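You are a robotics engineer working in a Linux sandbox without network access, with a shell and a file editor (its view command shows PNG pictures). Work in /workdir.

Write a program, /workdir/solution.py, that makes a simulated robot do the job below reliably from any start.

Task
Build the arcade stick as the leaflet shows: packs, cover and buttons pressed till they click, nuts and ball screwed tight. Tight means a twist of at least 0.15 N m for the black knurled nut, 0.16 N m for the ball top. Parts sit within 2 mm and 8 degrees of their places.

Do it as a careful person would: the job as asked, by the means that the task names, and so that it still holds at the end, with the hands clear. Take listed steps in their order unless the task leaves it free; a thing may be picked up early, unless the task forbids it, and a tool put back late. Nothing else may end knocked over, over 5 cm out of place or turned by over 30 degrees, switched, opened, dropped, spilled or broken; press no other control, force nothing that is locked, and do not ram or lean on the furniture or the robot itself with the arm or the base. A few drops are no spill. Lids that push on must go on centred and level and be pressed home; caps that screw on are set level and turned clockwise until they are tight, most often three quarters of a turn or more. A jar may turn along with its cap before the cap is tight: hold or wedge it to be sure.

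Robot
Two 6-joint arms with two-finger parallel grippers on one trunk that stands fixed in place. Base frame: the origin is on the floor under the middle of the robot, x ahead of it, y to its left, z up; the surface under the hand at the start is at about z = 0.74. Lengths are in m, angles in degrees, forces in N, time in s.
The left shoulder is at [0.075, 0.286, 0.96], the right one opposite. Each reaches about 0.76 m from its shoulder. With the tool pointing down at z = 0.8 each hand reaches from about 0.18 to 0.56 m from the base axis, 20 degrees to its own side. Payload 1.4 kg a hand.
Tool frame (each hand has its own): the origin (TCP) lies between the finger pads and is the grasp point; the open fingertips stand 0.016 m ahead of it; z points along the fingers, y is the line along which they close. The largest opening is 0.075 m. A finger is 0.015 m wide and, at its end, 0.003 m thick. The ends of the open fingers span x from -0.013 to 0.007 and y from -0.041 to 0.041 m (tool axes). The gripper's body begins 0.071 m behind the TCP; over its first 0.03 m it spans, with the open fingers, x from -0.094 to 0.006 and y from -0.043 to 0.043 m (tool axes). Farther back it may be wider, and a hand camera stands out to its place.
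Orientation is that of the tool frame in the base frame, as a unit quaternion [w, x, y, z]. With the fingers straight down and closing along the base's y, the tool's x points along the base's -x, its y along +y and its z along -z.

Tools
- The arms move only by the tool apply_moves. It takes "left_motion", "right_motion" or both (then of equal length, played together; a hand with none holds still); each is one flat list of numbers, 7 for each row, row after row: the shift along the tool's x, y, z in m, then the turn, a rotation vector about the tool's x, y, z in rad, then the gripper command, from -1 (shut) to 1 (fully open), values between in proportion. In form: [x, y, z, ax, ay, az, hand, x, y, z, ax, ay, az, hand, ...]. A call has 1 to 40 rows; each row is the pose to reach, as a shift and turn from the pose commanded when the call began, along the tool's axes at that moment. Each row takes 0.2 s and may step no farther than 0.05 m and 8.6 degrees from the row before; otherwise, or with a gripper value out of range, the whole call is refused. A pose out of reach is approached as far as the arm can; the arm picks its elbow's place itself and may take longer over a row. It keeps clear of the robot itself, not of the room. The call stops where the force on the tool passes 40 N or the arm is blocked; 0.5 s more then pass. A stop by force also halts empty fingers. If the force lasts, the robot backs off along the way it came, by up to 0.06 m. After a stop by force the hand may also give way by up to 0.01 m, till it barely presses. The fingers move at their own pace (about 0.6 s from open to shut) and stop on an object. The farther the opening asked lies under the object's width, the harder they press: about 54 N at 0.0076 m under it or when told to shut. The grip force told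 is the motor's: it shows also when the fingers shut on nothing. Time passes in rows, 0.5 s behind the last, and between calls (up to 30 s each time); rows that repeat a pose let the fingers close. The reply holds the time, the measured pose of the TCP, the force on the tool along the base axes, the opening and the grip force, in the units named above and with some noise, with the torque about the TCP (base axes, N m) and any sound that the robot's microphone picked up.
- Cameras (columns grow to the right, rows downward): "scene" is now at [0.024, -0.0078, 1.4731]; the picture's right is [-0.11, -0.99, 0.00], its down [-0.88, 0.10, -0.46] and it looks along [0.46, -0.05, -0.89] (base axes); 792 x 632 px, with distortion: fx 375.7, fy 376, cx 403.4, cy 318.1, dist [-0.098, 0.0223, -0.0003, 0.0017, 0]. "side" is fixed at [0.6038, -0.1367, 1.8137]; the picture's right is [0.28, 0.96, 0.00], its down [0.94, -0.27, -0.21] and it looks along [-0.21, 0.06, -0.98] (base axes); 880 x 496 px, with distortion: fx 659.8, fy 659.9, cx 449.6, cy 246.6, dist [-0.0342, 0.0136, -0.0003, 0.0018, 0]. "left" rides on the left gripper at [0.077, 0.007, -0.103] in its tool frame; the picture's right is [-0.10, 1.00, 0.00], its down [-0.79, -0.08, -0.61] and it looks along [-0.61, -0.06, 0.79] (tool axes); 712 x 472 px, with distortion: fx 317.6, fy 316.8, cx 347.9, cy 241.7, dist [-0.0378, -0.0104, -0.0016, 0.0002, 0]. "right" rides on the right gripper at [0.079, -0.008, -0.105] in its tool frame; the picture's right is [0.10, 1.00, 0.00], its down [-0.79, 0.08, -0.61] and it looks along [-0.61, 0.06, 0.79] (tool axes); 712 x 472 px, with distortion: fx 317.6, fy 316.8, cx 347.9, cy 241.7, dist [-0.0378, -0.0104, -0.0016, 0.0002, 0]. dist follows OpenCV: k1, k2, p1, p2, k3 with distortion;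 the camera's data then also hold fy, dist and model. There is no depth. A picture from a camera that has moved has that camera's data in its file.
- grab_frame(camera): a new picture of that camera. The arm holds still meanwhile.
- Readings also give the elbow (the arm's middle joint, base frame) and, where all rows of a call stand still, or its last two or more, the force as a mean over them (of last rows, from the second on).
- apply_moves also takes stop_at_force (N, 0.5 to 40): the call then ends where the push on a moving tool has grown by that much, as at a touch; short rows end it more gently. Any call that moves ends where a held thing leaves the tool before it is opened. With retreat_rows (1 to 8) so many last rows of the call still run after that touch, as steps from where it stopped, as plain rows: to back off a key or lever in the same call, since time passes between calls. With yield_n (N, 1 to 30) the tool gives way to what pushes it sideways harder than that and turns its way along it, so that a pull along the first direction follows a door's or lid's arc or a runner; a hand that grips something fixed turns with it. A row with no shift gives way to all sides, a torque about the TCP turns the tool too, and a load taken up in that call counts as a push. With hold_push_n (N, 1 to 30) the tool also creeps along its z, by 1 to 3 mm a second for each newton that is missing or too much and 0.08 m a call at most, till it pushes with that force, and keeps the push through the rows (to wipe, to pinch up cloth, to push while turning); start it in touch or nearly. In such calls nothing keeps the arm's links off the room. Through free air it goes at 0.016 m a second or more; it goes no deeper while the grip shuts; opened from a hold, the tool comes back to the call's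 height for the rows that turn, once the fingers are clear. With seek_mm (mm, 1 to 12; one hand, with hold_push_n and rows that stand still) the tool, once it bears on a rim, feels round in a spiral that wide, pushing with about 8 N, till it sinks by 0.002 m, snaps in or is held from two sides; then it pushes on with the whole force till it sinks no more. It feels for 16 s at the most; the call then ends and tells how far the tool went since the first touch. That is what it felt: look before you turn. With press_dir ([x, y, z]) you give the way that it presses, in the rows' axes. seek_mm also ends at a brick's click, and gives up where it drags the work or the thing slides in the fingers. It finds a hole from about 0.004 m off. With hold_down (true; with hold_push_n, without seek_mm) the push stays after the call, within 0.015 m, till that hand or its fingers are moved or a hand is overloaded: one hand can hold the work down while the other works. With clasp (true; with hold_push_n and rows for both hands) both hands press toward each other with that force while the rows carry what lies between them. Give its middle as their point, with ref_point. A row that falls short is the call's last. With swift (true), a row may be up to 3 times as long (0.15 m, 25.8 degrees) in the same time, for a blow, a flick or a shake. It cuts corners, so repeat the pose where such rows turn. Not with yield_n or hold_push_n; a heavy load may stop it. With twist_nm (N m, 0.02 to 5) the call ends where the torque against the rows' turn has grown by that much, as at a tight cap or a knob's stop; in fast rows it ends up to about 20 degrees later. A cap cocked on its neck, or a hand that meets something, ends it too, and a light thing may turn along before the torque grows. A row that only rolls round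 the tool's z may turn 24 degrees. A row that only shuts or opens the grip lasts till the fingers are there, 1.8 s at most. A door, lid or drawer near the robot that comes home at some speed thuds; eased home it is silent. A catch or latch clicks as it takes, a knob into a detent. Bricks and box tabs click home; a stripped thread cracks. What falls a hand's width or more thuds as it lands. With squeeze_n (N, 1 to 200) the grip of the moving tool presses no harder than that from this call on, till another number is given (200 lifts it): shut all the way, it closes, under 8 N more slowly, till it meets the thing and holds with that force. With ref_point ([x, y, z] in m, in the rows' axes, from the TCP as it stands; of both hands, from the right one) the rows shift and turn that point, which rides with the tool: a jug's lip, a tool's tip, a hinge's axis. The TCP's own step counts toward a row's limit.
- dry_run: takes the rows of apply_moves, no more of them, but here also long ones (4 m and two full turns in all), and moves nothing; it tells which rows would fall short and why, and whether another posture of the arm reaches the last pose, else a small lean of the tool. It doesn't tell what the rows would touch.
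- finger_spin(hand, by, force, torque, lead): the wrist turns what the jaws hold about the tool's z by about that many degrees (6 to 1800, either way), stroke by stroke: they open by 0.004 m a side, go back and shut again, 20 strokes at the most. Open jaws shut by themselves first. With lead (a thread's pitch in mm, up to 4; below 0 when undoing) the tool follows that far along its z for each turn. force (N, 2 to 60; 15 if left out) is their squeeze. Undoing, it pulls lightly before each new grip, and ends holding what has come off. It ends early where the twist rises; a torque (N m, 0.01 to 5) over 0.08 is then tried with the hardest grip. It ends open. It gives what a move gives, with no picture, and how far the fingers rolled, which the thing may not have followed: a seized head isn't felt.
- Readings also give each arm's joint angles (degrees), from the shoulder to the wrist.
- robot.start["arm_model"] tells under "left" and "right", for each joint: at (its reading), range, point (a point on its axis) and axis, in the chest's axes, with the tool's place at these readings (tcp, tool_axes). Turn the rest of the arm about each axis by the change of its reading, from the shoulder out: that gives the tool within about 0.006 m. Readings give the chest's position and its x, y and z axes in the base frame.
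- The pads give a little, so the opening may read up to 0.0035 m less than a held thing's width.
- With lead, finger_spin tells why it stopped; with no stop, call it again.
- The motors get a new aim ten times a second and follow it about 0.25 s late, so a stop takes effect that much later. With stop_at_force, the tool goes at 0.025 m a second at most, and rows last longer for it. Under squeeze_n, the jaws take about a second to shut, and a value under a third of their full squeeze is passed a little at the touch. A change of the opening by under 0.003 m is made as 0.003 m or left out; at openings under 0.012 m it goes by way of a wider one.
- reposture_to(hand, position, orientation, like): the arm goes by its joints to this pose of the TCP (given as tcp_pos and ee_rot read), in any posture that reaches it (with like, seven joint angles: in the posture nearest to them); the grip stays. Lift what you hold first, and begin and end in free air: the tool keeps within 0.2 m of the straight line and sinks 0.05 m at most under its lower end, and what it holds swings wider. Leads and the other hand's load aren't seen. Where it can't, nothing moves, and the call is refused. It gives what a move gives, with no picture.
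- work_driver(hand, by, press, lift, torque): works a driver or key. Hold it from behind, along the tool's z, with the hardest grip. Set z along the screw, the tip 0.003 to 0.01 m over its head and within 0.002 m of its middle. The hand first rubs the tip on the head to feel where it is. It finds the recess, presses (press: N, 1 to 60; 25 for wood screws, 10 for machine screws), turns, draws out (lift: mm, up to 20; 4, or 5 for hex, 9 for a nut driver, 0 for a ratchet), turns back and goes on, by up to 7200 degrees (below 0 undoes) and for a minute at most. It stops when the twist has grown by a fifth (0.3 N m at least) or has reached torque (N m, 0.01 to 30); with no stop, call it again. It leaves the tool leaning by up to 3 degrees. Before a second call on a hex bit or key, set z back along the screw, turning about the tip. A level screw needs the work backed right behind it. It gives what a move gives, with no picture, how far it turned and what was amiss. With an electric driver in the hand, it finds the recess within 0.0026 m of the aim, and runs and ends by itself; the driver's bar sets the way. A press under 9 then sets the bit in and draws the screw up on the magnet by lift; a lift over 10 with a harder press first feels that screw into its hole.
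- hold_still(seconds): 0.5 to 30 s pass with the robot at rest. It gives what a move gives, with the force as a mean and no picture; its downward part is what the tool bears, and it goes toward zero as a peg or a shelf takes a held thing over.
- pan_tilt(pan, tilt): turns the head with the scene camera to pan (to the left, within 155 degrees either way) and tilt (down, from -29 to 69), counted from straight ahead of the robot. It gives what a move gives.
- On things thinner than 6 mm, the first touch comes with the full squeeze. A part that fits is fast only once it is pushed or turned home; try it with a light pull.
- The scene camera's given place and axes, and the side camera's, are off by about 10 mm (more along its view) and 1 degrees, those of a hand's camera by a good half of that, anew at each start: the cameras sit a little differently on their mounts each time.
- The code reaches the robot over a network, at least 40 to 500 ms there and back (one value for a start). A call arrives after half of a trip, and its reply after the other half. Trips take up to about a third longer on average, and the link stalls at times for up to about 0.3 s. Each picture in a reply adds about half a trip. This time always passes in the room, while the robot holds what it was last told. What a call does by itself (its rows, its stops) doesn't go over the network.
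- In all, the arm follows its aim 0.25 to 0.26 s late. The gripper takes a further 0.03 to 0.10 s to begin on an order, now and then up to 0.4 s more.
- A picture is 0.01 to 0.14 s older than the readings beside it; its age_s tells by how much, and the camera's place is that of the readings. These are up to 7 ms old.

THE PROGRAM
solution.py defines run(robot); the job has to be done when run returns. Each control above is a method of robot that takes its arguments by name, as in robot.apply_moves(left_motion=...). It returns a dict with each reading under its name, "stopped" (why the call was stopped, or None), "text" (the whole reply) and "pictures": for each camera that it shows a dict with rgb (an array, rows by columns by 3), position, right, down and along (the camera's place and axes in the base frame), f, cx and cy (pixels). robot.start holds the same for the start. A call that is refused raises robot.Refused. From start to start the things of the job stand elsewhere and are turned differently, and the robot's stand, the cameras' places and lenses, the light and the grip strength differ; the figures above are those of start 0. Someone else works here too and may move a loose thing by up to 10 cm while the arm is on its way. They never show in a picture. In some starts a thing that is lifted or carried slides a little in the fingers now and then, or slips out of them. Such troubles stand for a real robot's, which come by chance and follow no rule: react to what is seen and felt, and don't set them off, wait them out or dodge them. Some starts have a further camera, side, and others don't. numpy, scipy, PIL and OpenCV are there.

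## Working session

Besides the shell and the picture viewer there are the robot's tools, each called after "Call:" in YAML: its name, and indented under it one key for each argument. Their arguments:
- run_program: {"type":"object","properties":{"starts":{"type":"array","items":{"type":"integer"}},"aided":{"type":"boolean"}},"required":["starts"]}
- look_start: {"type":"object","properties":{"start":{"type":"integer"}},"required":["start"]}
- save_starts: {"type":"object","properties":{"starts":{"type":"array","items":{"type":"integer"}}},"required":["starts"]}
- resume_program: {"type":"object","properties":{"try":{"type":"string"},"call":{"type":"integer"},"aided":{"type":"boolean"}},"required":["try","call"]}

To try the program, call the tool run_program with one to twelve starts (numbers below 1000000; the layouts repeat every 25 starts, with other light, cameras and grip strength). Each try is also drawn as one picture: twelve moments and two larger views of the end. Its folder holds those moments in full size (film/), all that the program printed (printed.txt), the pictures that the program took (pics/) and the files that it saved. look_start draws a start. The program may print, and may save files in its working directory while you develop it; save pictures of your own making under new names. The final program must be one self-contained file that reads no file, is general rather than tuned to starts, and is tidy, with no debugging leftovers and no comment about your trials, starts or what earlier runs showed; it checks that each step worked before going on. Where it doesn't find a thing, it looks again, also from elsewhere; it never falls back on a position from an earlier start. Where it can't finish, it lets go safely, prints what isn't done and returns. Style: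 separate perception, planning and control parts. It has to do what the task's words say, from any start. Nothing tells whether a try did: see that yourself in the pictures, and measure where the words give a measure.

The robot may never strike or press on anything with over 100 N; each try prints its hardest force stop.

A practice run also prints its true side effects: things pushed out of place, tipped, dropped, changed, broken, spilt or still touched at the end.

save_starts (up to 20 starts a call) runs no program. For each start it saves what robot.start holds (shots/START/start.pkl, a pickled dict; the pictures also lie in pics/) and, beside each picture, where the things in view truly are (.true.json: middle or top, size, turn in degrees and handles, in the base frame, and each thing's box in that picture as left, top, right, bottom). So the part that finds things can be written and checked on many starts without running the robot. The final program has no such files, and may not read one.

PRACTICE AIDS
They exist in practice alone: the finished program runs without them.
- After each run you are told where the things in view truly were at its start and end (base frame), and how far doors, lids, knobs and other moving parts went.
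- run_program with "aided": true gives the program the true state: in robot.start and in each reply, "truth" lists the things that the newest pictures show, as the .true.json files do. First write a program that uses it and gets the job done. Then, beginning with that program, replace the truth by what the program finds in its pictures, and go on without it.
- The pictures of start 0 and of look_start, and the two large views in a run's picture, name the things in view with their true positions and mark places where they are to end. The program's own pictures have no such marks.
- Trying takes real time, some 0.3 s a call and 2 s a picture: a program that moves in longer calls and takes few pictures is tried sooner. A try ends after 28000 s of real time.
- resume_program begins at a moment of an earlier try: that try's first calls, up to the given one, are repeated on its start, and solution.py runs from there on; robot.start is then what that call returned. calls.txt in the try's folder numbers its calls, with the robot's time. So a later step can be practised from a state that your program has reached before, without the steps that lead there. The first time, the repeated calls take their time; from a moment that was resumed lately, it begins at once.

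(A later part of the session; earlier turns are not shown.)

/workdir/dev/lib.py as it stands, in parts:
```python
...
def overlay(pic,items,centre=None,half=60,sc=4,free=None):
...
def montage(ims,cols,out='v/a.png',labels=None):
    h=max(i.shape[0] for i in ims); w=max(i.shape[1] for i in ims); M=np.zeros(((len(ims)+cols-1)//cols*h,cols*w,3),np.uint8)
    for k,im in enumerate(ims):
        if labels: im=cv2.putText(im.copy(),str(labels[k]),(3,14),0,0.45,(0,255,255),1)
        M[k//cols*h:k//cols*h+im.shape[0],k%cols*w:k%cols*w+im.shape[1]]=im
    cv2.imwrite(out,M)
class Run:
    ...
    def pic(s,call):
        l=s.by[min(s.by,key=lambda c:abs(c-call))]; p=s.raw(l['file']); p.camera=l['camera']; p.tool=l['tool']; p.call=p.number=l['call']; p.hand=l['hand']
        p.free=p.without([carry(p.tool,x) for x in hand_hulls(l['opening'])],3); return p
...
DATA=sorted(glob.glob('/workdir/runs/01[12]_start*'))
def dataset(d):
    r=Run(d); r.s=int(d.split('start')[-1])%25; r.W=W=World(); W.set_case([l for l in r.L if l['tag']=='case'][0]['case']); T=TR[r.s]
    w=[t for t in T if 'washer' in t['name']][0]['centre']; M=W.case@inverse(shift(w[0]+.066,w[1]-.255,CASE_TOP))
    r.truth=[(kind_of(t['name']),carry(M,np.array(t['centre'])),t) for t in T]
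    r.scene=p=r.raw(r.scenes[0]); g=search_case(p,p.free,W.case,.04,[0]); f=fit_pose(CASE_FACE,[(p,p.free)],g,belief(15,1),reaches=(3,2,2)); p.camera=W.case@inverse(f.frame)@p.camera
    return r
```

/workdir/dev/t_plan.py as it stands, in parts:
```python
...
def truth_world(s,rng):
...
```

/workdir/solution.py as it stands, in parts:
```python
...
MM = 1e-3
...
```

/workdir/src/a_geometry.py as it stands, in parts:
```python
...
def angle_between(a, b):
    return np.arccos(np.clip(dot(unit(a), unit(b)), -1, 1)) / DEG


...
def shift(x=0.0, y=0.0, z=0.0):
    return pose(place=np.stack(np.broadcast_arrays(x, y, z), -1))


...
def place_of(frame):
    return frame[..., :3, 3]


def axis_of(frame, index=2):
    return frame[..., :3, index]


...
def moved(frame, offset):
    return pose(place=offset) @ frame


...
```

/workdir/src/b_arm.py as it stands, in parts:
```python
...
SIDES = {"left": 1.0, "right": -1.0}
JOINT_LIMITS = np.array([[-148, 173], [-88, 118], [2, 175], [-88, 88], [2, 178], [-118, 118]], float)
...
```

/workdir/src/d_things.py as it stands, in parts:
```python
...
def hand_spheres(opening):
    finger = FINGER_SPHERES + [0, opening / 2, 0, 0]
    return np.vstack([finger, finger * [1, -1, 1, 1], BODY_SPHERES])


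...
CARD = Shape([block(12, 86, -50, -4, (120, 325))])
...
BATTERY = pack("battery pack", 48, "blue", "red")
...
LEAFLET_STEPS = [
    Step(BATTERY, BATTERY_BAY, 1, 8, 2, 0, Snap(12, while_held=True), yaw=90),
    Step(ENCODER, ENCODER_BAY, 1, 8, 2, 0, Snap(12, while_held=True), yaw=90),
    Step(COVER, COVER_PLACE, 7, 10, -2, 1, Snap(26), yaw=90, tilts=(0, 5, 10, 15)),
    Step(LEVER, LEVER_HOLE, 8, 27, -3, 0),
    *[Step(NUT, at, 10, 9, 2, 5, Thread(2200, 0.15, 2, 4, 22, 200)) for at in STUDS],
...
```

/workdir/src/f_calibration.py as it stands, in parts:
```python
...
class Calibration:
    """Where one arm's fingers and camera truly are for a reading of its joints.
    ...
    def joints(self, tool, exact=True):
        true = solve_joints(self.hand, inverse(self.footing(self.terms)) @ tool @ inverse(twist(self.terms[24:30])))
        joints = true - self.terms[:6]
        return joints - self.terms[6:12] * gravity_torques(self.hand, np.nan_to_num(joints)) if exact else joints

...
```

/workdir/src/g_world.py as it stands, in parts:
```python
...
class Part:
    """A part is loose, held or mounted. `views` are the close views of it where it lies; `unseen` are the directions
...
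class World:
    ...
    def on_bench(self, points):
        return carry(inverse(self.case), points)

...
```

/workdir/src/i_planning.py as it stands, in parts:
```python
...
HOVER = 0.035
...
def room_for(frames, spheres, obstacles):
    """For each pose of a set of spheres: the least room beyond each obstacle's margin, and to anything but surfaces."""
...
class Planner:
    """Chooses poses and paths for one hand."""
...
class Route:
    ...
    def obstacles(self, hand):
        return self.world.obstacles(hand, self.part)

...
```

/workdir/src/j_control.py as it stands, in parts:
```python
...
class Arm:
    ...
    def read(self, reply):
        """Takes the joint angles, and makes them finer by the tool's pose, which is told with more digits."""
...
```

```bash
cd /workdir && for s in 26 76; do echo == $s; cut -c1-200 runs/010_start$s/say.txt | grep -v "held " | tail -n 36; done; echo; tail -n 16 runs/010_start126/say.txt | cut -c1-200; grep -v "held " runs/010_start301/say.txt | sed -n '12,26p' | cut -c1-200
```

```text
== 26
23 33s at grasp [-0.11  2.02  0.23  0.03 -0.13  0.38]
24 35s gripped 0.047 51.0 0.048
32 48s observe battery pack support 0.60 109 [-0.86 -0.83 -0.17 -0.22  0.   -0.59]
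34 49s observe battery pack support 0.63 200 [-0.08  0.    0.19  0.35  0.04  0.07]
35 53s at grasp [-2.27  1.14 -1.53  0.26  0.2  -0.12]
36 56s at grasp [-0.8   1.63 -1.23  0.3   0.06 -0.1 ]
37 57s gripped 0.0269 51.1 0.028
42 64s   hover [-1.1   0.02 -0.   -0.01  0.28 -0.1 ]
44 66s TRIAL pack swing 4.6s read [-0.    0.18 -2.27] cam [-0.05 -0.26 -2.  ] true z -1 tilt 0 [-2.7, 0.6, 2.3]
48 72s TRIAL pack shake 5.2s read [-0.46 -1.92 -2.27] cam [-0.13 -0.62 -1.61] true z -1 tilt 0 [-1.7, 0.4, 0.2]
53 80s TRIAL pack tilt 6.2s read [-0.07 -0.17 -3.88] cam [-0.13 -0.51 -3.02] true z -2 tilt 0 [2.8, 0.1, 1.5]
56 84s   hover [-0.01  0.02 -0.   -0.01 -0.15 -0.17]
58 86s TRIAL pack swing 4.7s read [-0.04 -1.35 -2.56] cam [-0.07 -0.6  -1.77] true z -1 tilt 0 [-1.0, 0.4, 1.9]
62 92s TRIAL pack shake 5.1s read [ 0.15 -0.71 -2.39] cam [-0.06 -0.53 -2.  ] true z -1 tilt 0 [2.2, 0.7, 2.9]
67 100s TRIAL pack tilt 6.0s read [-0.03 -0.43 -3.87] cam [-0.06 -0.53 -3.17] true z -3 tilt 0 [3.8, -0.2, 1.7]
70 104s   hover [-1.26 -1.05 -0.    0.03  0.19  0.07]
72 106s TRIAL pack swing 4.7s read [ 0.22 -0.54 -2.27] cam [-0.01 -0.67 -1.98] true z -1 tilt 1 [-1.7, 0.1, 2.9]
76 112s TRIAL pack shake 5.1s read [ 0.39 -1.47 -2.48] cam [ 0.   -0.54 -2.24] true z -2 tilt 0 [1.9, -0.2, 2.4]
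81 120s TRIAL pack tilt 6.0s read [ 0.45 -1.07 -3.75] cam [-0.06 -0.7  -3.15] true z -2 tilt 1 [3.7, -1.1, 1.4]
84 124s   hover [-0.26 -0.23 -0.   -0.14  0.17  0.04]
86 126s TRIAL pack swing 4.7s read [ 0.7  -0.58 -2.52] cam [-0.02 -0.48 -2.16] true z -2 tilt 1 [0.1, -0.6, 1.7]
90 132s TRIAL pack shake 5.1s read [-0.63 -2.55 -2.2 ] cam [-0.03 -0.55 -1.92] true z -1 tilt 0 [3.3, -0.7, 2.3]
95 139s TRIAL pack tilt 6.0s read [ 0.22 -0.91 -4.48] cam [-0.01 -0.55 -3.33] true z -3 tilt 1 [-4.9, 1.2, 3.2]
98 144s   hover [ 0.55  0.59 -0.    0.09 -0.16 -0.03]
100 145s TRIAL pack swing 4.7s read [ 0.08 -0.4  -2.28] cam [ 0.09 -0.38 -1.77] true z -1 tilt 1 [-1.2, 0.2, 2.0]
104 152s TRIAL pack shake 5.0s read [-0.   -0.68 -2.24] cam [ 0.02 -0.51 -1.83] true z -1 tilt 0 [0.6, 0.7, 1.1]
109 159s TRIAL pack tilt 6.1s read [-0.36 -0.83 -4.19] cam [-0.01 -0.55 -3.27] true z -3 tilt 0 [-4.4, 3.2, 3.2]
110 160s lowered [ 0.46 -0.38  5.86 -0.12 -0.26  0.19]
113 162s   truth [([0.463, 0.213, 0.806], -90.0, 1)]
116 168s press 7 [-0.66 -0.71  3.58 -0.24 -0.39 -0.01] [0.5, 0.1, 6.6]
117 169s press 12 [-2.13 -0.41  1.45 -0.33  0.02  0.03] [0.7, -1.0, 8.1]
118 170s press 17 [-3.22 -0.7  -0.52 -0.4   0.27  0.07] [-0.1, -0.1, 14.4]
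119 171s    >> apply_moves None heard: snap
119 171s press 22 [-1.71 -1.48 -4.08 -0.67 -0.13  0.02] [1.3, 0.4, 18.8]
120 172s released [-1.07 -0.4  -0.43 -0.15 -0.29 -0.01]
122 173s   truth [([0.463, 0.213, 0.799], -90.0, 0)]
== 76
34 65s    >> apply_moves None heard: pop
40 75s TRIAL encoder tilt 7.4s read [-1.13 -1.   -3.36] cam [ 0.16 -0.07 -2.6 ] true z -3 tilt 1 [-2.8, 1.6, 1.6]
44 84s TRIAL encoder shake 6.0s read [ 0.14 -2.13 -1.4 ] cam [ 0.03 -0.2  -1.38] true z -1 tilt 0 [2.4, -1.4, 1.3]
49 99s   seek ['left_ft_torque: [-0.04, 0.02, -0.02]'] [0.3, -0.2, 3.0]
50 99s TRIAL encoder seek 13.0s read [ 0.58  0.17 -8.79] cam [ 0.08 -0.12 -8.07] true z -8 tilt 1 [0.3, -0.2, 3.0]
51 101s   after seek [ 0.2  -0.11 -7.98  0.63 -0.76  0.02] [-0.2, 1.2, 2.2]
52 102s    >> apply_moves None heard: pop
58 113s TRIAL encoder tilt 7.6s read [ 0.35 -1.48 -3.2 ] cam [ 0.14 -0.12 -2.77] true z -3 tilt 1 [0.6, -0.8, 4.8]
62 121s TRIAL encoder shake 6.0s read [ 0.97 -0.91 -2.  ] cam [ 0.15 -0.1  -1.57] true z -2 tilt 1 [1.9, -0.7, 1.4]
67 146s    >> apply_moves None the left tool went since the first touch: [-0.0003, 0.0008, -0.0041]
67 146s   seek ['left_ft_torque: [-0.03, 0.11, 0.04]'] [-3.8, 1.7, 9.1]
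68 146s TRIAL encoder seek 23.4s read [ 2.93  1.67 -6.92] cam [ 0.62 -0.1  -4.39] true z -5 tilt 3 [-3.8, 1.7, 9.1]
69 148s   after seek [ 0.57 -0.08 -4.61  1.16  2.61  0.41] [-4.1, 0.8, 9.2]
76 160s TRIAL encoder tilt 7.4s read [-0.52 -0.71 -3.96] cam [ 0.25  0.11 -2.76] true z -3 tilt 1 [-3.7, 0.4, 2.8]
80 168s TRIAL encoder shake 6.0s read [ 0.28 -1.1  -1.54] cam [ 0.22  0.07 -0.71] true z -1 tilt 1 [1.3, -0.5, 1.7]
85 184s   seek ['left_ft_torque: [-0.05, 0.04, 0.0]'] [0.9, -0.3, 2.1]
86 184s TRIAL encoder seek 13.0s read [ 0.78 -0.37 -7.22] cam [ 0.15  0.03 -8.03] true z -8 tilt 0 [0.9, -0.3, 2.1]
87 186s   after seek [ 0.46 -0.51 -8.14  0.2  -0.86  0.09] [-0.6, 0.8, 2.7]
88 187s    >> apply_moves None heard: pop
94 197s TRIAL encoder tilt 7.6s read [-0.5  -0.75 -3.04] cam [ 0.22  0.23 -2.44] true z -3 tilt 1 [-3.5, 1.1, 3.3]
98 206s TRIAL encoder shake 6.2s read [ 0.03 -0.75 -2.71] cam [ 0.2   0.11 -2.04] true z -2 tilt 0 [-0.6, 0.4, 3.0]
103 223s   seek ['left_ft_torque: [-0.05, 0.09, 0.03]'] [0.3, 0.0, 1.7]
104 223s TRIAL encoder seek 15.3s read [-0.3  -0.17 -8.68] cam [ 0.14  0.01 -7.94] true z -8 tilt 1 [0.3, 0.0, 1.7]
105 225s   after seek [ 0.45 -0.19 -7.96  0.88 -1.06 -0.12] [-0.3, 1.2, 1.6]
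106 227s    >> apply_moves None heard: pop
112 237s TRIAL encoder tilt 7.6s read [ 0.06 -0.6  -2.46] cam [ 0.33  0.14 -2.14] true z -3 tilt 1 [3.6, -0.7, 2.0]
113 239s lowered [ 0.55  0.12  6.21  0.04 -0.18  0.11]
116 242s   truth [([0.463, 0.158, 0.807], -90.0, 1)]
119 250s press 7 [-0.81  0.33  3.89 -0.38 -0.3   0.25] [-1.2, -0.1, 5.0]
120 251s press 12 [-3.18 -0.74  0.97 -0.38  0.1   0.06] [-1.7, 0.5, 9.6]
121 253s press 17 [-2.81  0.53 -0.32 -0.53  0.16  0.24] [2.5, -1.7, 16.9]
122 254s press 22 [-3.3  -0.05 -1.59 -0.53  0.34  0.19] [-2.0, 0.6, 19.0]
123 255s press 27 [-3.98 -0.45 -2.77 -0.56  0.49  0.23] [0.1, -0.1, 22.9]
124 257s press 31 [-5.74  0.23 -4.95 -0.26  1.15  0.23] [-0.2, 0.2, 26.6]
125 258s released [-2.81 -0.2   2.96  0.02  0.35  0.12]
127 260s   truth [([0.462, 0.158, 0.803], -90.0, 15)]

73 137s TRIAL cover circle 6.8s read [ 0.07 -0.49 -4.98] cam [-0.13  0.   -4.87] true z -4 tilt 0 [1.2, 0.1, -0.2]
75 139s held bay cover support 0.94 37 [-0.02  0.02  0.04  0.01  0.11 -0.03]
76 143s   hover [ 0.07  0.8  -0.   -0.   -0.14  0.09]
78 145s TRIAL cover swing 5.8s read [-1.45  0.78 -4.85] cam [-2.28  0.08 -4.41] true z -3 tilt 1 [-1.2, 0.5, 0.3]
80 147s held bay cover support 0.94 37 [ 0.   -0.01  0.    0.   -0.01  0.01]
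82 153s TRIAL cover shake 5.9s read [ 0.5   0.03 -3.85] cam [ 0.32  0.82 -3.64] true z -3 tilt 0 [0.8, 0.4, 0.7]
83 155s lowered [ 0.32  0.13 -0.2  -0.24 -0.33 -0.08]
86 158s   truth [([0.463, 0.187, 0.806], 90.0, 0)]
89 167s press 7 [-1.24  2.75 -1.04  0.34 -0.07  0.11] [-1.2, 0.1, 4.1]
90 168s press 12 [-1.74  1.9  -2.53  0.42 -0.02 -0.05] [-0.1, 0.8, 9.3]
91 169s press 17 [-1.66  1.81 -3.84  0.52 -0.04 -0.11] [2.2, -0.3, 14.9]
92 171s press 22 [-2.15  2.68 -4.91  0.6   0.05 -0.03] [0.6, -0.3, 20.3]
93 172s    >> apply_moves None heard: snap
93 172s press 27 [-4.38  2.68 -7.31  0.79  0.48 -0.14] [0.8, 1.1, 24.2]
94 174s released [-0.94  0.82 -1.04 -0.12 -0.24 -0.08]
96 175s   truth [([0.463, 0.187, 0.805], 90.0, 0)]
40 59s at grasp [ 1.06  1.58  1.51  0.18 -0.33  0.02]
41 60s gripped 0.0122 50.8 0.014
47 75s sleeve [-0.34 -1.17 23.87  0.09  0.23  0.1 ]
50 78s   truth [([0.373, 0.201, 0.815], -115.0, 0)]
50 78s ===== dust washer
52 80s observe dust washer support 0.62 48 [ 0.26  0.52 -0.23 -0.03 -0.02  0.  ]
54 81s observe dust washer support 0.46 112 [0.19 0.04 0.05 0.09 0.04 3.19]
55 85s at grasp [ 0.53  0.71  0.22  0.07 -0.27  0.06]
56 86s gripped 0.0368 50.8 0.038
62 97s TRIAL washer shake 5.3s read [ 0.52 -2.21 -6.39] cam [ 1.09 -1.82 -6.55] true z -6 tilt 2 [0.5, -0.3, 0.3]
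66 105s TRIAL washer circle 6.1s read [ 0.06 -1.51 -5.98] cam [ 0.65  0.72 -5.94] true z -6 tilt 2 [-0.6, 1.2, 0.1]
69 110s   hover [-0.3   0.02 -0.    0.06 -0.08  0.1 ]
71 111s TRIAL washer swing 4.9s read [-0.02 -0.52 -1.04] cam [-0.51 -1.39 -0.17] true z -0 tilt 2 [-1.2, 1.3, 4.6]
75 119s TRIAL washer circle2 6.1s read [-1.32 -1.11 -9.15] cam [-1.02  0.46 -9.21] true z -9 tilt 3 [0.0, 0.1, -0.1]
79 126s TRIAL washer shake 5.3s read [ 0.79 -0.95 -6.62] cam [ 0.14 -1.   -6.26] true z -6 tilt 2 [1.3, -0.3, 0.0]
```

```bash
cd /workdir && ls runs/010_start176; cat runs/010_start176/printed.txt | tail -30 | cut -c1-250; grep -l "press " runs/00[6-9]*/say.txt; grep -h -E "=====|press|snap|released|lowered" runs/008_start0/say.txt | cut -c1-160 | tail -50
```

```text
calls.txt
film
film.png
log.pkl
pics
printed.txt
say.txt
solution.py
runs/009_start1/say.txtgrep: runs/008_start0/say.txt: No such file or directory
```

```bash
cd /workdir && cut -c1-190 runs/009_start1/say.txt | grep -v -E "held |observe|gripped|at grasp" | head -150; grep -h "snap\|went since" runs/010_start76/say.txt runs/010_start101/say.txt runs/010_start151/say.txt | cut -c1-250
```

```text
0 /workdir/runs/009_start1 ['arm_model', 'chest axes', 'chest position', 'head pan, tilt', 'left_ee_rot', 'left_elbow', 'left_ft_torque', 'left_grasp_force', 'left_gripper_width', 'left_join
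31 ===== battery pack 
65 lined up [ 0.2  -0.27 -0.   -0.42  0.   -0.57]
66 swung [ 1.01 -0.27 -0.52 -0.51  0.04 -0.42] [-2.0, 0.3, 4.1]
67 lowered [ 1.35  0.02  7.88 -0.34  0.01 -0.01] [0.3, 1.5, 7.3]
77 lined up [-1.32  0.49 -0.    0.42  0.44 -0.22]
83 lined up [ 0.94  0.58 -0.    0.74 -0.2  -0.13]
89 lined up [ 1.18  0.03 -0.    0.39 -0.26 -0.18]
90 swung [ 0.71  0.03 -1.21  0.37  0.01 -0.04] [-2.3, 0.1, 2.7]
91 lowered [ 0.74 -0.26  7.18  0.24 -0.13 -0.07] [0.9, -0.2, 7.6]
100 press 6 [-1.6   0.45  2.74  0.09  0.1  -0.2 ] [0.5, 0.4, 5.8]
101 press 12 [-2.39  0.95  1.29  0.22  0.34 -0.03] [0.9, -0.4, 10.5]
102 press 18 [-3.35  1.74  0.07  0.36  0.61 -0.  ] [-0.7, -0.7, 15.5]
103 press 24 [-4.72  2.03 -1.85  0.45  0.93 -0.  ] [0.8, -0.4, 21.9]
104 press 30 [-6.79  2.15 -5.22  0.57  1.43 -0.05] [1.2, -1.2, 26.9]
105 press 35 [-7.72  3.42 -8.02  0.68  1.87  0.09] [2.3, -0.7, 28.8]
106 released [-2.08 -0.62  2.87 -0.13  0.27 -0.11]
108 ===== encoder 
129 lined up [ 0.76 -0.82 -0.    0.01 -0.29 -0.23]
131 lined up [-0.24  0.01 -0.    0.03 -0.35  0.07]
132 swung [-1.53  0.12 -1.87  0.22  0.09  0.07] [-2.5, -0.7, 0.7]
133 lowered [-2.78 -0.76  5.65  0.13  0.34 -0.02] [-1.0, -1.0, 3.9]
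140 lined up [ 0.06  1.47 -0.   -0.09 -0.09  0.14]
143 lined up [-0.25 -0.4  -0.   -0.44  0.11  0.07]
144 swung [ 0.68 -0.36 -0.78 -0.59  0.02  0.14] [-0.8, 0.5, 4.2]
145 lowered [ 0.51 -0.17  7.86  0.12 -0.25 -0.06] [1.4, -0.7, 6.4]
154 press 6 [-0.99 -0.08  3.3   0.04  0.33  0.09] [-1.5, -0.9, 6.9]
155 press 12 [-1.37 -0.33  1.94 -0.05  0.48  0.08] [1.9, -0.1, 10.7]
156 press 18 [-1.95 -0.73  0.66 -0.16  0.63  0.14] [1.1, -0.5, 15.5]
157 press 24 [-2.05 -0.23 -0.84 -0.18  0.67  0.18] [0.0, -1.1, 22.2]
158 press 30 [-4.22 -0.5  -3.73  0.01  1.16  0.06] [-0.2, 0.9, 26.2]
159 press 35 [-5.45  0.3  -8.13  0.18  1.79  0.12] [0.2, -0.4, 30.8]
160 released [-1.01  0.37  3.37  0.26  0.36  0.13]
162 ===== bay cover 
182 lined up [ 0.04 -0.21 -0.    0.16 -0.1   0.02]
183 swung [-1.01 -0.38 -2.96  0.35  0.31 -0.05] [-2.7, 0.7, 2.0]
184 lowered [-0.44 -0.52  4.74  0.28  0.08 -0.08] [1.1, -0.4, 6.8]
192 lined up [-0.6   0.12 -0.   -0.17  0.1  -0.07]
198 lined up [-0.01 -0.9  -0.   -0.48  0.05 -0.04]
202 lined up [ 0.34  0.89 -0.    0.03 -0.19  0.07]
203 swung [ 0.05  1.96 -3.24  0.17  0.08  0.19] [-0.4, 0.4, 1.8]
204 lowered [-0.08  0.18  4.79  0.   -0.03  0.12] [0.6, 0.9, 5.4]
213 press 6 [ 0.5  -0.38  4.55  0.46 -0.62 -0.04] [0.7, 0.6, 7.0]
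214 press 12 [ 0.41 -1.17  3.16  0.08 -0.48  0.06] [-0.4, -0.5, 10.9]
215 press 18 [ 0.18 -1.66  1.88 -0.06 -0.36  0.04] [1.2, -0.7, 16.1]
216 press 24 [-0.3  -1.74  0.21 -0.13 -0.22  0.07] [0.8, -0.5, 21.8]
217 press 30 [-1.88 -1.73 -2.03 -0.19  0.16  0.15] [-2.1, 0.9, 26.6]
218 press 35 [-4.04 -1.51 -6.91 -0.1   0.85  0.17] [-0.2, 0.0, 29.4]
219 released [ 0.04  0.37  5.25  0.23 -0.35  0.16]
221 ===== lever unit 
242 lined up [ 1.79 -0.06 -0.   -0.03 -0.7  -0.08]
248 lined up [ 0.72 -0.57 -0.    0.05 -0.3  -0.21]
254 lined up [ 2.62 -0.8  -0.   -0.09 -0.84 -0.15]
255 swung [-0.95 -0.56 -7.89  0.23  0.35 -0.26] [-0.3, -0.2, -0.9]
256 lowered [-1.03 -0.96 -0.18  0.13  0.27 -0.18] [1.6, -0.6, 5.9]
260 ===== nut 
281 lined up [ 0.93  1.04 -0.    0.26 -0.57 -0.53]
287 lined up [ 0.53  1.07 -0.    0.02 -0.63 -0.96]
292 lined up [ 0.1   0.11 -0.    0.13 -0.49 -1.26]
293 swung [-0.63  0.07 -1.57  0.14 -0.26 -1.29] [-1.9, 0.4, 4.3]
294 lowered [-0.35  0.72  7.03  0.08 -0.16 -0.37] [-0.7, 1.1, 4.3]
296    >> finger_spin None fingers rolled: 386.0 | strokes: 4
296 spun [  6.15  -9.33   3.47  -0.18  -0.57 165.3 ] 0.0746 682.8
299 ===== nut 
316 lined up [-0.09 -0.05 -0.   -0.2  -0.13  0.19]
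317 swung [-1.46 -0.56 -2.26  0.03  0.44  0.15] [-1.6, -1.4, 4.1]
318 lowered [-1.12  0.08  6.33  0.04  0.41  0.17] [-1.1, -1.8, 4.9]
320    >> finger_spin the grip shut on nothing fingers rolled: 50.0 | strokes: 1 | stopped: the grip shut on nothing
320 spun [ 35.85  -4.11  14.62  -7.06   1.34 124.8 ] 0.0084 766.7
323 ===== sleeve 
344 lined up [ 0.19  0.3  -0.    0.43  0.01 -0.71]
345 swung [-0.08  0.61 -2.46  0.65  0.67 -0.56] [-1.4, 0.5, 2.6]
346 lowered [-1.8   0.64 19.4   0.41 -0.12  0.13] [-1.8, -1.9, 18.4]
355 lined up [-0.22  0.11 -0.   -0.32  0.08 -0.09]
356 swung [-2.54  1.84 -8.47  0.3   1.43 -0.  ] [-1.6, 0.8, -0.4]
357 lowered [-0.99  1.44 17.93  1.28 -0.14  0.04] [-2.5, -2.5, 15.3]
361 ===== dust washer 
377 lined up [-0.37 -0.09 -0.   -0.01 -0.02 -0.12]
378 swung [-2.49  0.85 -6.74  0.17  1.06 -0.2 ] [-0.9, -0.6, 0.5]
379 lowered [-1.23 -0.59 12.91 -0.02  0.33 -0.06] [1.2, -0.3, 5.4]
383 ===== ball top 
403 lined up [-1.74 -0.02 -0.    0.01  0.18 -0.45]
407 lined up [-0.15 -0.15 -0.    0.13 -0.17 -0.53]
408 swung [-1.41 -0.57 -2.26  0.13  0.39 -0.71] [-1.4, 0.1, 3.2]
409 lowered [-1.47 -0.57  6.85  0.15  0.31 -0.24] [1.4, -1.4, 7.4]
411    >> finger_spin None fingers rolled: 251.0 | strokes: 4
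411 spun [ -2.67  -3.67   5.95   0.51   1.53 -36.9 ] 0.0748 1022.4
414 ===== white button 
436 lined up [ 0.71 -0.95 -0.   -0.17  0.07 -0.34]
441 lined up [ 0.49 -0.54 -0.    0.03  0.42  0.04]
447 lined up [ 2.72  1.07 -0.    0.13 -0.42  0.38]
448 swung [ 0.47  1.   -5.32  0.09  0.25  0.43] [-1.4, 0.2, 0.6]
449 lowered [0.11 1.12 8.7  0.26 0.08 0.24] [4.5, 2.4, 0.7]
458 press 6 [-3.49 -1.72 -4.78 -0.39  0.37 -0.08] [-4.0, -1.7, 5.5]
459    >> apply_moves None heard: snap
459 press 12 [-3.42 -2.29 -6.69 -0.63  0.46 -0.09] [-2.6, -0.3, 12.9]
460 press 18 [-4.77 -3.25 -7.99 -1.12  0.85  0.02] [-2.2, -1.3, 15.8]
461 press 24 [ -5.53  -4.35 -10.56  -1.54   1.23   0.08] [1.2, 0.0, 23.7]
462 press 30 [ -8.28  -6.15 -16.38  -1.9    1.51   0.09] [1.6, 0.2, 27.5]
463    >> apply_moves stopped in row 3 (right hand): the arm was blocked (hand on something outside); the commanded pose is now the measured one stops so far: 1 | stopped in row 3 (right han
463 press 35 [-5.47  0.55 -4.29  1.03  1.34  0.15] [-2.3, -1.3, 0.4]
464    >> apply_moves None stops so far: 1
464 released [-4.76 -0.56 -4.51 -0.48  0.38  0.3 ]
465    >> apply_moves None stops so far: 1
466 ===== orange button 
467    >> reposture_to None stops so far: 1
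468    >> apply_moves None stops so far: 1
470    >> apply_moves None stops so far: 1
472    >> apply_moves None stops so far: 1
473    >> apply_moves None stops so far: 1
474    >> apply_moves None stops so far: 1
475    >> apply_moves None stops so far: 1
476    >> apply_moves None stops so far: 1
477    >> apply_moves None stops so far: 1
479    >> apply_moves None stops so far: 1
481    >> apply_moves None stops so far: 1
482    >> apply_moves None stops so far: 1
483    >> apply_moves None stops so far: 1
484    >> apply_moves None stops so far: 1
485    >> apply_moves None stops so far: 1
486    >> apply_moves None stops so far: 1
487 lined up [ 1.31  1.24 -0.    0.09 -0.56  0.22]
488    >> apply_moves None stops so far: 1
489    >> apply_moves None stops so far: 1
490    >> apply_moves None stops so far: 1
491    >> apply_moves None stops so far: 1
492    >> apply_moves None stops so far: 1
493 lined up [ 0.63  1.02 -0.    0.15 -0.73  0.04]
494    >> apply_moves None stops so far: 1
495    >> apply_moves None stops so far: 1
496    >> apply_moves None stops so far: 1
497    >> apply_moves None stops so far: 1
498    >> apply_moves None stops so far: 1
499 lined up [ 0.03  0.37 -0.    0.11 -0.07 -0.7 ]
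500    >> apply_moves None stops so far: 1
500 swung [ 0.67  1.11 -2.27  0.06  0.02 -0.68] [5.3, 1.4, 5.4]
501    >> apply_moves None stops so far: 1
501 lowered [ 0.81  0.53  7.63 -0.02 -0.04 -0.31] [0.4, 1.3, 2.4]
503    >> apply_moves None stops so far: 1
504    >> apply_moves None stops so far: 1
506    >> apply_moves None stops so far: 1
507    >> apply_moves None stops so far: 1
508    >> apply_moves None stops so far: 1
509    >> apply_moves None stops so far: 1
510    >> apply_moves None stops so far: 1
510 press 6 [-0.1  -2.83 -5.41 -0.09  0.38 -0.33] [3.3, 1.0, 7.1]
511    >> apply_moves None heard: snap | stops so far: 1
511 press 12 [-0.88 -2.97 -6.65 -0.42  0.51 -0.19] [-1.1, 0.1, 15.5]
512    >> apply_moves None stops so far: 1
512 press 18 [-1.3  -3.28 -8.03 -0.49  0.47 -0.19] [1.2, 0.2, 17.7]
31 62s    >> apply_moves stopped in row 3 (left hand): it sank and bears again, or is held from two sides; the commanded pose is now the measured one the left tool went since the first touch: [0.0, 0.0, -0.0056] | heard: snap
49 99s    >> apply_moves stopped in row 3 (left hand): it sank and bears again, or is held from two sides; the commanded pose is now the measured one the left tool went since the first touch: [-0.0002, -0.0001, -0.0056] | heard: snap
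67 146s    >> apply_moves None the left tool went since the first touch: [-0.0003, 0.0008, -0.0041]
85 184s    >> apply_moves stopped in row 3 (left hand): it sank and bears again, or is held from two sides; the commanded pose is now the measured one the left tool went since the first touch: [-0.0001, -0.0003, -0.0057] | heard: snap
103 223s    >> apply_moves stopped in row 3 (left hand): it sank and bears again, or is held from two sides; the commanded pose is now the measured one the left tool went since the first touch: [-0.0002, -0.0003, -0.0054] | heard: snap
47 81s    >> apply_moves stopped in row 3 (left hand): it sank and bears again, or is held from two sides; the commanded pose is now the measured one the left tool went since the first touch: [0.0, -0.0001, -0.0051] | heard: snap
68 128s    >> apply_moves None the left tool went since the first touch: [0.0009, -0.0003, -0.0008]
89 164s    >> apply_moves stopped in row 3 (left hand): it sank and bears again, or is held from two sides; the commanded pose is now the measured one the left tool went since the first touch: [-0.0002, 0.0, -0.0053] | heard: snap
110 204s    >> apply_moves stopped in row 3 (left hand): it sank and bears again, or is held from two sides; the commanded pose is now the measured one the left tool went since the first touch: [0.0002, -0.0002, -0.0053] | heard: snap
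39 75s    >> apply_moves None the left tool went since the first touch: [-0.0001, -0.0001, -0.0005]
60 123s    >> apply_moves None the left tool went since the first touch: [0.0, -0.0003, 0.0001]
81 171s    >> apply_moves None the left tool went since the first touch: [-0.0009, 0.0003, 0.0001]
104 202s    >> apply_moves None heard: snap
```

```bash
cd /workdir && cat > dev/t_why2.py <<'EOF'
__name__='x'; exec(open('dev/t_plan.py').read())
for s in (8,14,7):
  for si in (0,1):
    rng=np.random.default_rng(s); W=truth_world(s,rng); PL={h:Planner(W,Calibration(h,shift(.078,0,-.104))) for h in SIDES}; st=LEAFLET_STEPS[si]; k=st.kind
    for p in PL.values(): p.calibration.terms[6:]=0
    if si: W.parts.append(Part(BATTERY,W.case@LEAFLET_STEPS[0].seat,'mounted'))
    fr=W.case@st.seat; print(s,k.name,place_of(fr)/MM,rng.normal()*12,rng.normal()*12)
    tools=fr@k.grasps
    for h,pl in PL.items():
        q=pl.calibration.joints(tools,False); room=np.array([room_for(t[None],hand_spheres(w+.005),W.obstacles(h))[0][0] for t,w in zip(tools,k.widths)])
        for t,a,r,w in zip(tools,q,room,k.widths):
            if np.isfinite(a).all() and r>-.002 and axis_of(t)[2]<-.3 and (a>JOINT_LIMITS[:,0]).all() and (a<JOINT_LIMITS[:,1]).all(): print('   ',h,'w',w,'lean %.0f'%angle_between(axis_of(t),-Z),a.round(0),'hover',pl.calibration.joints(moved(t,HOVER*Z),False)[2].round(0),'room %.1f'%(r/MM))
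EOF
python3 dev/t_why2.py; python3 dev/t_why.py 2>&1 | grep -v "^ .*right.* reach 0" | head -60
```

```text
8 battery pack [612.  13. 799.] -16.03971351817359 -16.333280502779843
    left w 0.048 lean 38 [ 31.  68.  41.  37. 108.  26.] hover 34.0 room -1.1
    left w 0.048 lean 38 [ 31.  68.  41.  38. 108.  26.] hover 34.0 room 2.9
    right w 0.048 lean 38 [ 33.  80.  17.  50. 110.  27.] hover nan room -1.1
    right w 0.048 lean 38 [ 33.  80.  15.  52. 110.  28.] hover nan room 2.9
8 encoder [612. -42. 799.] -16.03971351817359 -16.333280502779843
    left w 0.042 lean 45 [ 37.  73.  35.  33. 115.  28.] hover 28.0 room -1.5
    left w 0.042 lean 45 [ 37.  72.  36.  34. 115.  28.] hover 28.0 room 1.9
    right w 0.042 lean 45 [ 30.  56.  68.  14. 110.  22.] hover 66.0 room -1.5
    right w 0.042 lean 38 [ 28.  62.  53.  31. 107.  23.] hover 48.0 room -1.1
    right w 0.042 lean 30 [ 27.  78.  18.  57. 103.  24.] hover nan room -0.6
    right w 0.042 lean 45 [ 30.  56.  68.  15. 110.  22.] hover 66.0 room 1.9
    right w 0.042 lean 38 [ 28.  62.  53.  31. 107.  23.] hover 48.0 room 2.3
14 battery pack [612.  13. 799.] -11.753690020304777 -18.881883995372483
    left w 0.048 lean 38 [ 31.  68.  41.  37. 108.  26.] hover 34.0 room -1.1
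    left w 0.048 lean 38 [ 31.  68.  41.  38. 108.  26.] hover 34.0 room 2.9
    right w 0.048 lean 38 [ 33.  80.  17.  50. 110.  27.] hover nan room -1.1
    right w 0.048 lean 38 [ 33.  80.  15.  52. 110.  28.] hover nan room 2.9
14 encoder [612. -42. 799.] -11.753690020304777 -18.881883995372483
    left w 0.042 lean 45 [ 37.  73.  35.  33. 115.  28.] hover 28.0 room -1.5
    left w 0.042 lean 45 [ 37.  72.  36.  34. 115.  28.] hover 28.0 room 1.9
    right w 0.042 lean 45 [ 30.  56.  68.  14. 110.  22.] hover 66.0 room -1.5
    right w 0.042 lean 38 [ 28.  62.  53.  31. 107.  23.] hover 48.0 room -1.1
    right w 0.042 lean 30 [ 27.  78.  18.  57. 103.  24.] hover nan room -0.6
    right w 0.042 lean 45 [ 30.  56.  68.  15. 110.  22.] hover 66.0 room 1.9
    right w 0.042 lean 38 [ 28.  62.  53.  31. 107.  23.] hover 48.0 room 2.3
7 battery pack [612.  63. 799.] -3.289654264346611 -10.687102065087291
    left w 0.048 lean 38 [ 26.  59.  59.  27. 106.  22.] hover 55.0 room -1.1
    left w 0.048 lean 30 [ 25.  69.  36.  47. 102.  22.] hover 26.0 room -0.6
    left w 0.048 lean 38 [ 26.  59.  59.  28. 106.  22.] hover 55.0 room 2.9
    left w 0.048 lean 30 [ 25.  69.  36.  48. 102.  22.] hover 24.0 room 3.4
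7 encoder [612.   8. 799.] -3.289654264346611 -10.687102065087291
    left w 0.042 lean 45 [ 33.  61.  59.  20. 112.  24.] hover 55.0 room -1.5
    left w 0.042 lean 38 [ 31.  69.  38.  39. 109.  26.] hover 31.0 room -1.1
    left w 0.042 lean 45 [ 33.  61.  59.  21. 112.  24.] hover 55.0 room 1.9
    left w 0.042 lean 38 [ 32.  69.  38.  39. 109.  26.] hover 30.0 room 2.3
    right w 0.042 lean 45 [ 34.  64.  53.  23. 113.  26.] hover 49.0 room -1.5
    right w 0.042 lean 38 [ 33.  76.  26.  45. 109.  27.] hover nan room -1.1
    right w 0.042 lean 45 [ 34.  63.  53.  24. 113.  26.] hover 49.0 room 1.9
    right w 0.042 lean 38 [ 33.  75.  26.  46. 109.  27.] hover nan room 2.3
9 knurled nut [234. -97. 755.] axis [0. 0. 1.] bench [-166. -107.  -43.] [(56, 'shaft sleeve'), (99, 'white button')]
       [] lean 0
    left 816 reach 388 trunk 114 room 411 both 26 best room 4.9 trunk room 12.1
       [] lean 0
    right 816 reach 403 trunk 162 room 453 both 45 best room 4.9 trunk room 20.0
9 knurled nut [538.49 265.13 749.  ] axis [ 0.99 -0.1  -0.06] bench [138.49 255.13 -49.  ] [(107, 'lever unit'), (115, 'battery pack')]
       [(['TABLE'], np.float64(-1.7)), (['CARD'], np.float64(2.4))] lean 21
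    left 464 reach 114 trunk 114 room 0 both 0 best room -1.7 trunk room None
       [(['MAT'], np.float64(-9.0)), (['TABLE'], np.float64(-11.7)), (['CASE_BODY'], np.float64(-16.4)), (['LEAFLET'], np.float64(-12.9)), ('part', np.float64(-22.5)), ('part', np.float64(-9.7))] lean 63
    right 464 reach 8 trunk 8 room 0 both 0 best room -22.5 trunk room None
10 knurled nut [232. -72. 755.] axis [0. 0. 1.] bench [-168.  -32.  -43.] [(85, 'blue button'), (110, 'knurled nut')]
       [] lean 0
    left 816 reach 409 trunk 127 room 420 both 27 best room 4.9 trunk room 17.6
       [] lean 0
    right 816 reach 412 trunk 159 room 444 both 39 best room 4.9 trunk room 17.6
10 knurled nut [212.01  36.11 749.2 ] axis [-0.61  0.27  0.74] bench [-187.99   76.11  -48.8 ] [(110, 'knurled nut'), (193, 'shaft sleeve')]
       [(['MAT'], np.float64(-2.5)), (['TABLE'], np.float64(2.2)), (['CASE_BODY'], np.float64(-16.5)), (['CASE_STUDS'], np.float64(-1.2))] lean 26
    left 752 reach 224 trunk 30 room 66 both 0 best room -16.5 trunk room -22.1
       [(['MAT'], np.float64(-2.5)), (['TABLE'], np.float64(2.2)), (['CASE_BODY'], np.float64(-16.5)), (['CASE_STUDS'], np.float64(-1.2))] lean 26
    right 752 reach 417 trunk 40 room 66 both 0 best room -16.5 trunk room -22.1
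11 knurled nut [265.77 115.56 748.97] axis [-0.67 -0.06  0.74] bench [-184.23   55.56  -49.03] [(81, 'knurled nut'), (115, 'shaft sleeve')]
       [(['MAT'], np.float64(0.6)), (['TABLE'], np.float64(2.2))] lean 15
    left 748 reach 227 trunk 73 room 76 both 2 best room 0.6 trunk room 9.5
       [(['MAT'], np.float64(1.6)), (['TABLE'], np.float64(2.4))] lean 15
    right 748 reach 372 trunk 61 room 76 both 3 best room 1.6 trunk room 9.5
11 knurled nut [280. 195. 755.] axis [0. 0. 1.] bench [-170.  135.  -43.] [(48, 'shaft sleeve'), (81, 'knurled nut')]
       [] lean 0
    left 816 reach 384 trunk 308 room 462 both 162 best room 4.9 trunk room 20.0
       [] lean 0
    right 816 reach 193 trunk 107 room 396 both 42 best room 4.9 trunk room 20.0
23 knurled nut [260. 170. 755.] axis [0. 0. 1.] bench [-140.   60.  -43.] [(46, 'white button'), (54, 'knurled nut')]
       [] lean 0
    left 816 reach 375 trunk 250 room 316 both 55 best room 4.9 trunk room 20.0
       [] lean 8
    right 816 reach 284 trunk 136 room 271 both 51 best room 4.2 trunk room 20.0
23 knurled nut [217. 202. 750.] axis [-0.72  0.    0.69] bench [-183.   92.  -48.] [(54, 'knurled nut'), (80, 'ball top')]
       [(['MAT'], np.float64(-1.9)), (['TABLE'], np.float64(2.8)), (['CASE_BODY'], np.float64(-21.0)), (['CASE_STUDS'], np.float64(-20.1)), ('part', np.float64(-5.0))] lean 29
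    left 740 reach 158 trunk 44 room 103 both 0 best room -21.0 trunk room -22.5
       [(['MAT'], np.float64(-4.1)), (['TABLE'], np.float64(1.0)), (['CASE_BODY'], np.float64(-29.6)), (['CASE_STUDS'], np.float64(-18.3)), ('part', np.float64(-9.3))] lean 33
    right 740 reach 299 trunk 18 room 28 both 0 best room -29.6 trunk room -24.0
14 blue button [ 688.75 -418.98  758.74] axis [ 0.41 -0.03  0.91] bench [ 138.75 -328.98  -39.26] [(88, 'orange button'), (133, 'green button')]
    left 796 reach 0 trunk 0 room 511 both 0 best room None trunk room None
       [('part', np.float64(2.7)), ('part', np.float64(3.6))] lean 44
    right 796 reach 30 trunk 30 room 511 both 2 best room 2.7 trunk room 20.0
11 ball top [687. 333. 757.] axis [0. 0. 1.] bench [237. 273. -41.] [(202, 'lever unit'), (245, 'battery pack')]
       [(['TABLE'], np.float64(-2.3)), (['LEAFLET'], np.float64(0.3))] lean 36
    left 1944 reach 253 trunk 253 room 75 both 0 best room -2.3 trunk room None
21 shaft sleeve [637.33 208.8  748.41] axis [ 1.    0.03 -0.03] bench [137.33 248.8  -49.59] [(104, 'lever unit'), (135, 'battery pack')]
       [(['TABLE'], np.float64(3.1)), (['CARD'], np.float64(-2.4))] lean 29
    left 1296 reach 198 trunk 198 room 0 both 0 best room -2.4 trunk room None
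```

```bash
cd /workdir && cat > dev/t_v.py <<'EOF'
exec(open('dev/lib.py').read())
ims=[];labels=[]
for d in DATA:
    s=int(d.split('start')[-1])%25
    if s not in (9,10,23,21): continue
    r=dataset(d)
    for l in r.L:
        if l['tag']=='target' and l['kind'] in ('nut','sleeve'):
            b=r.W.on_bench(place_of(l['frame']))/MM
            if (s in (9,21) and b[0]>120) or (s in (10,23) and b[0]<-180):
                p=r.pic(l['number']); ims.append(overlay(p,[(CARD,r.W.case)],place_of(l['frame']),130,1.6)); labels.append('%d %s %s'%(s,l['kind'],b.round(0)))
montage(ims,4,labels=labels)
EOF
python3 dev/t_v.py
```

```text
(no output)
```

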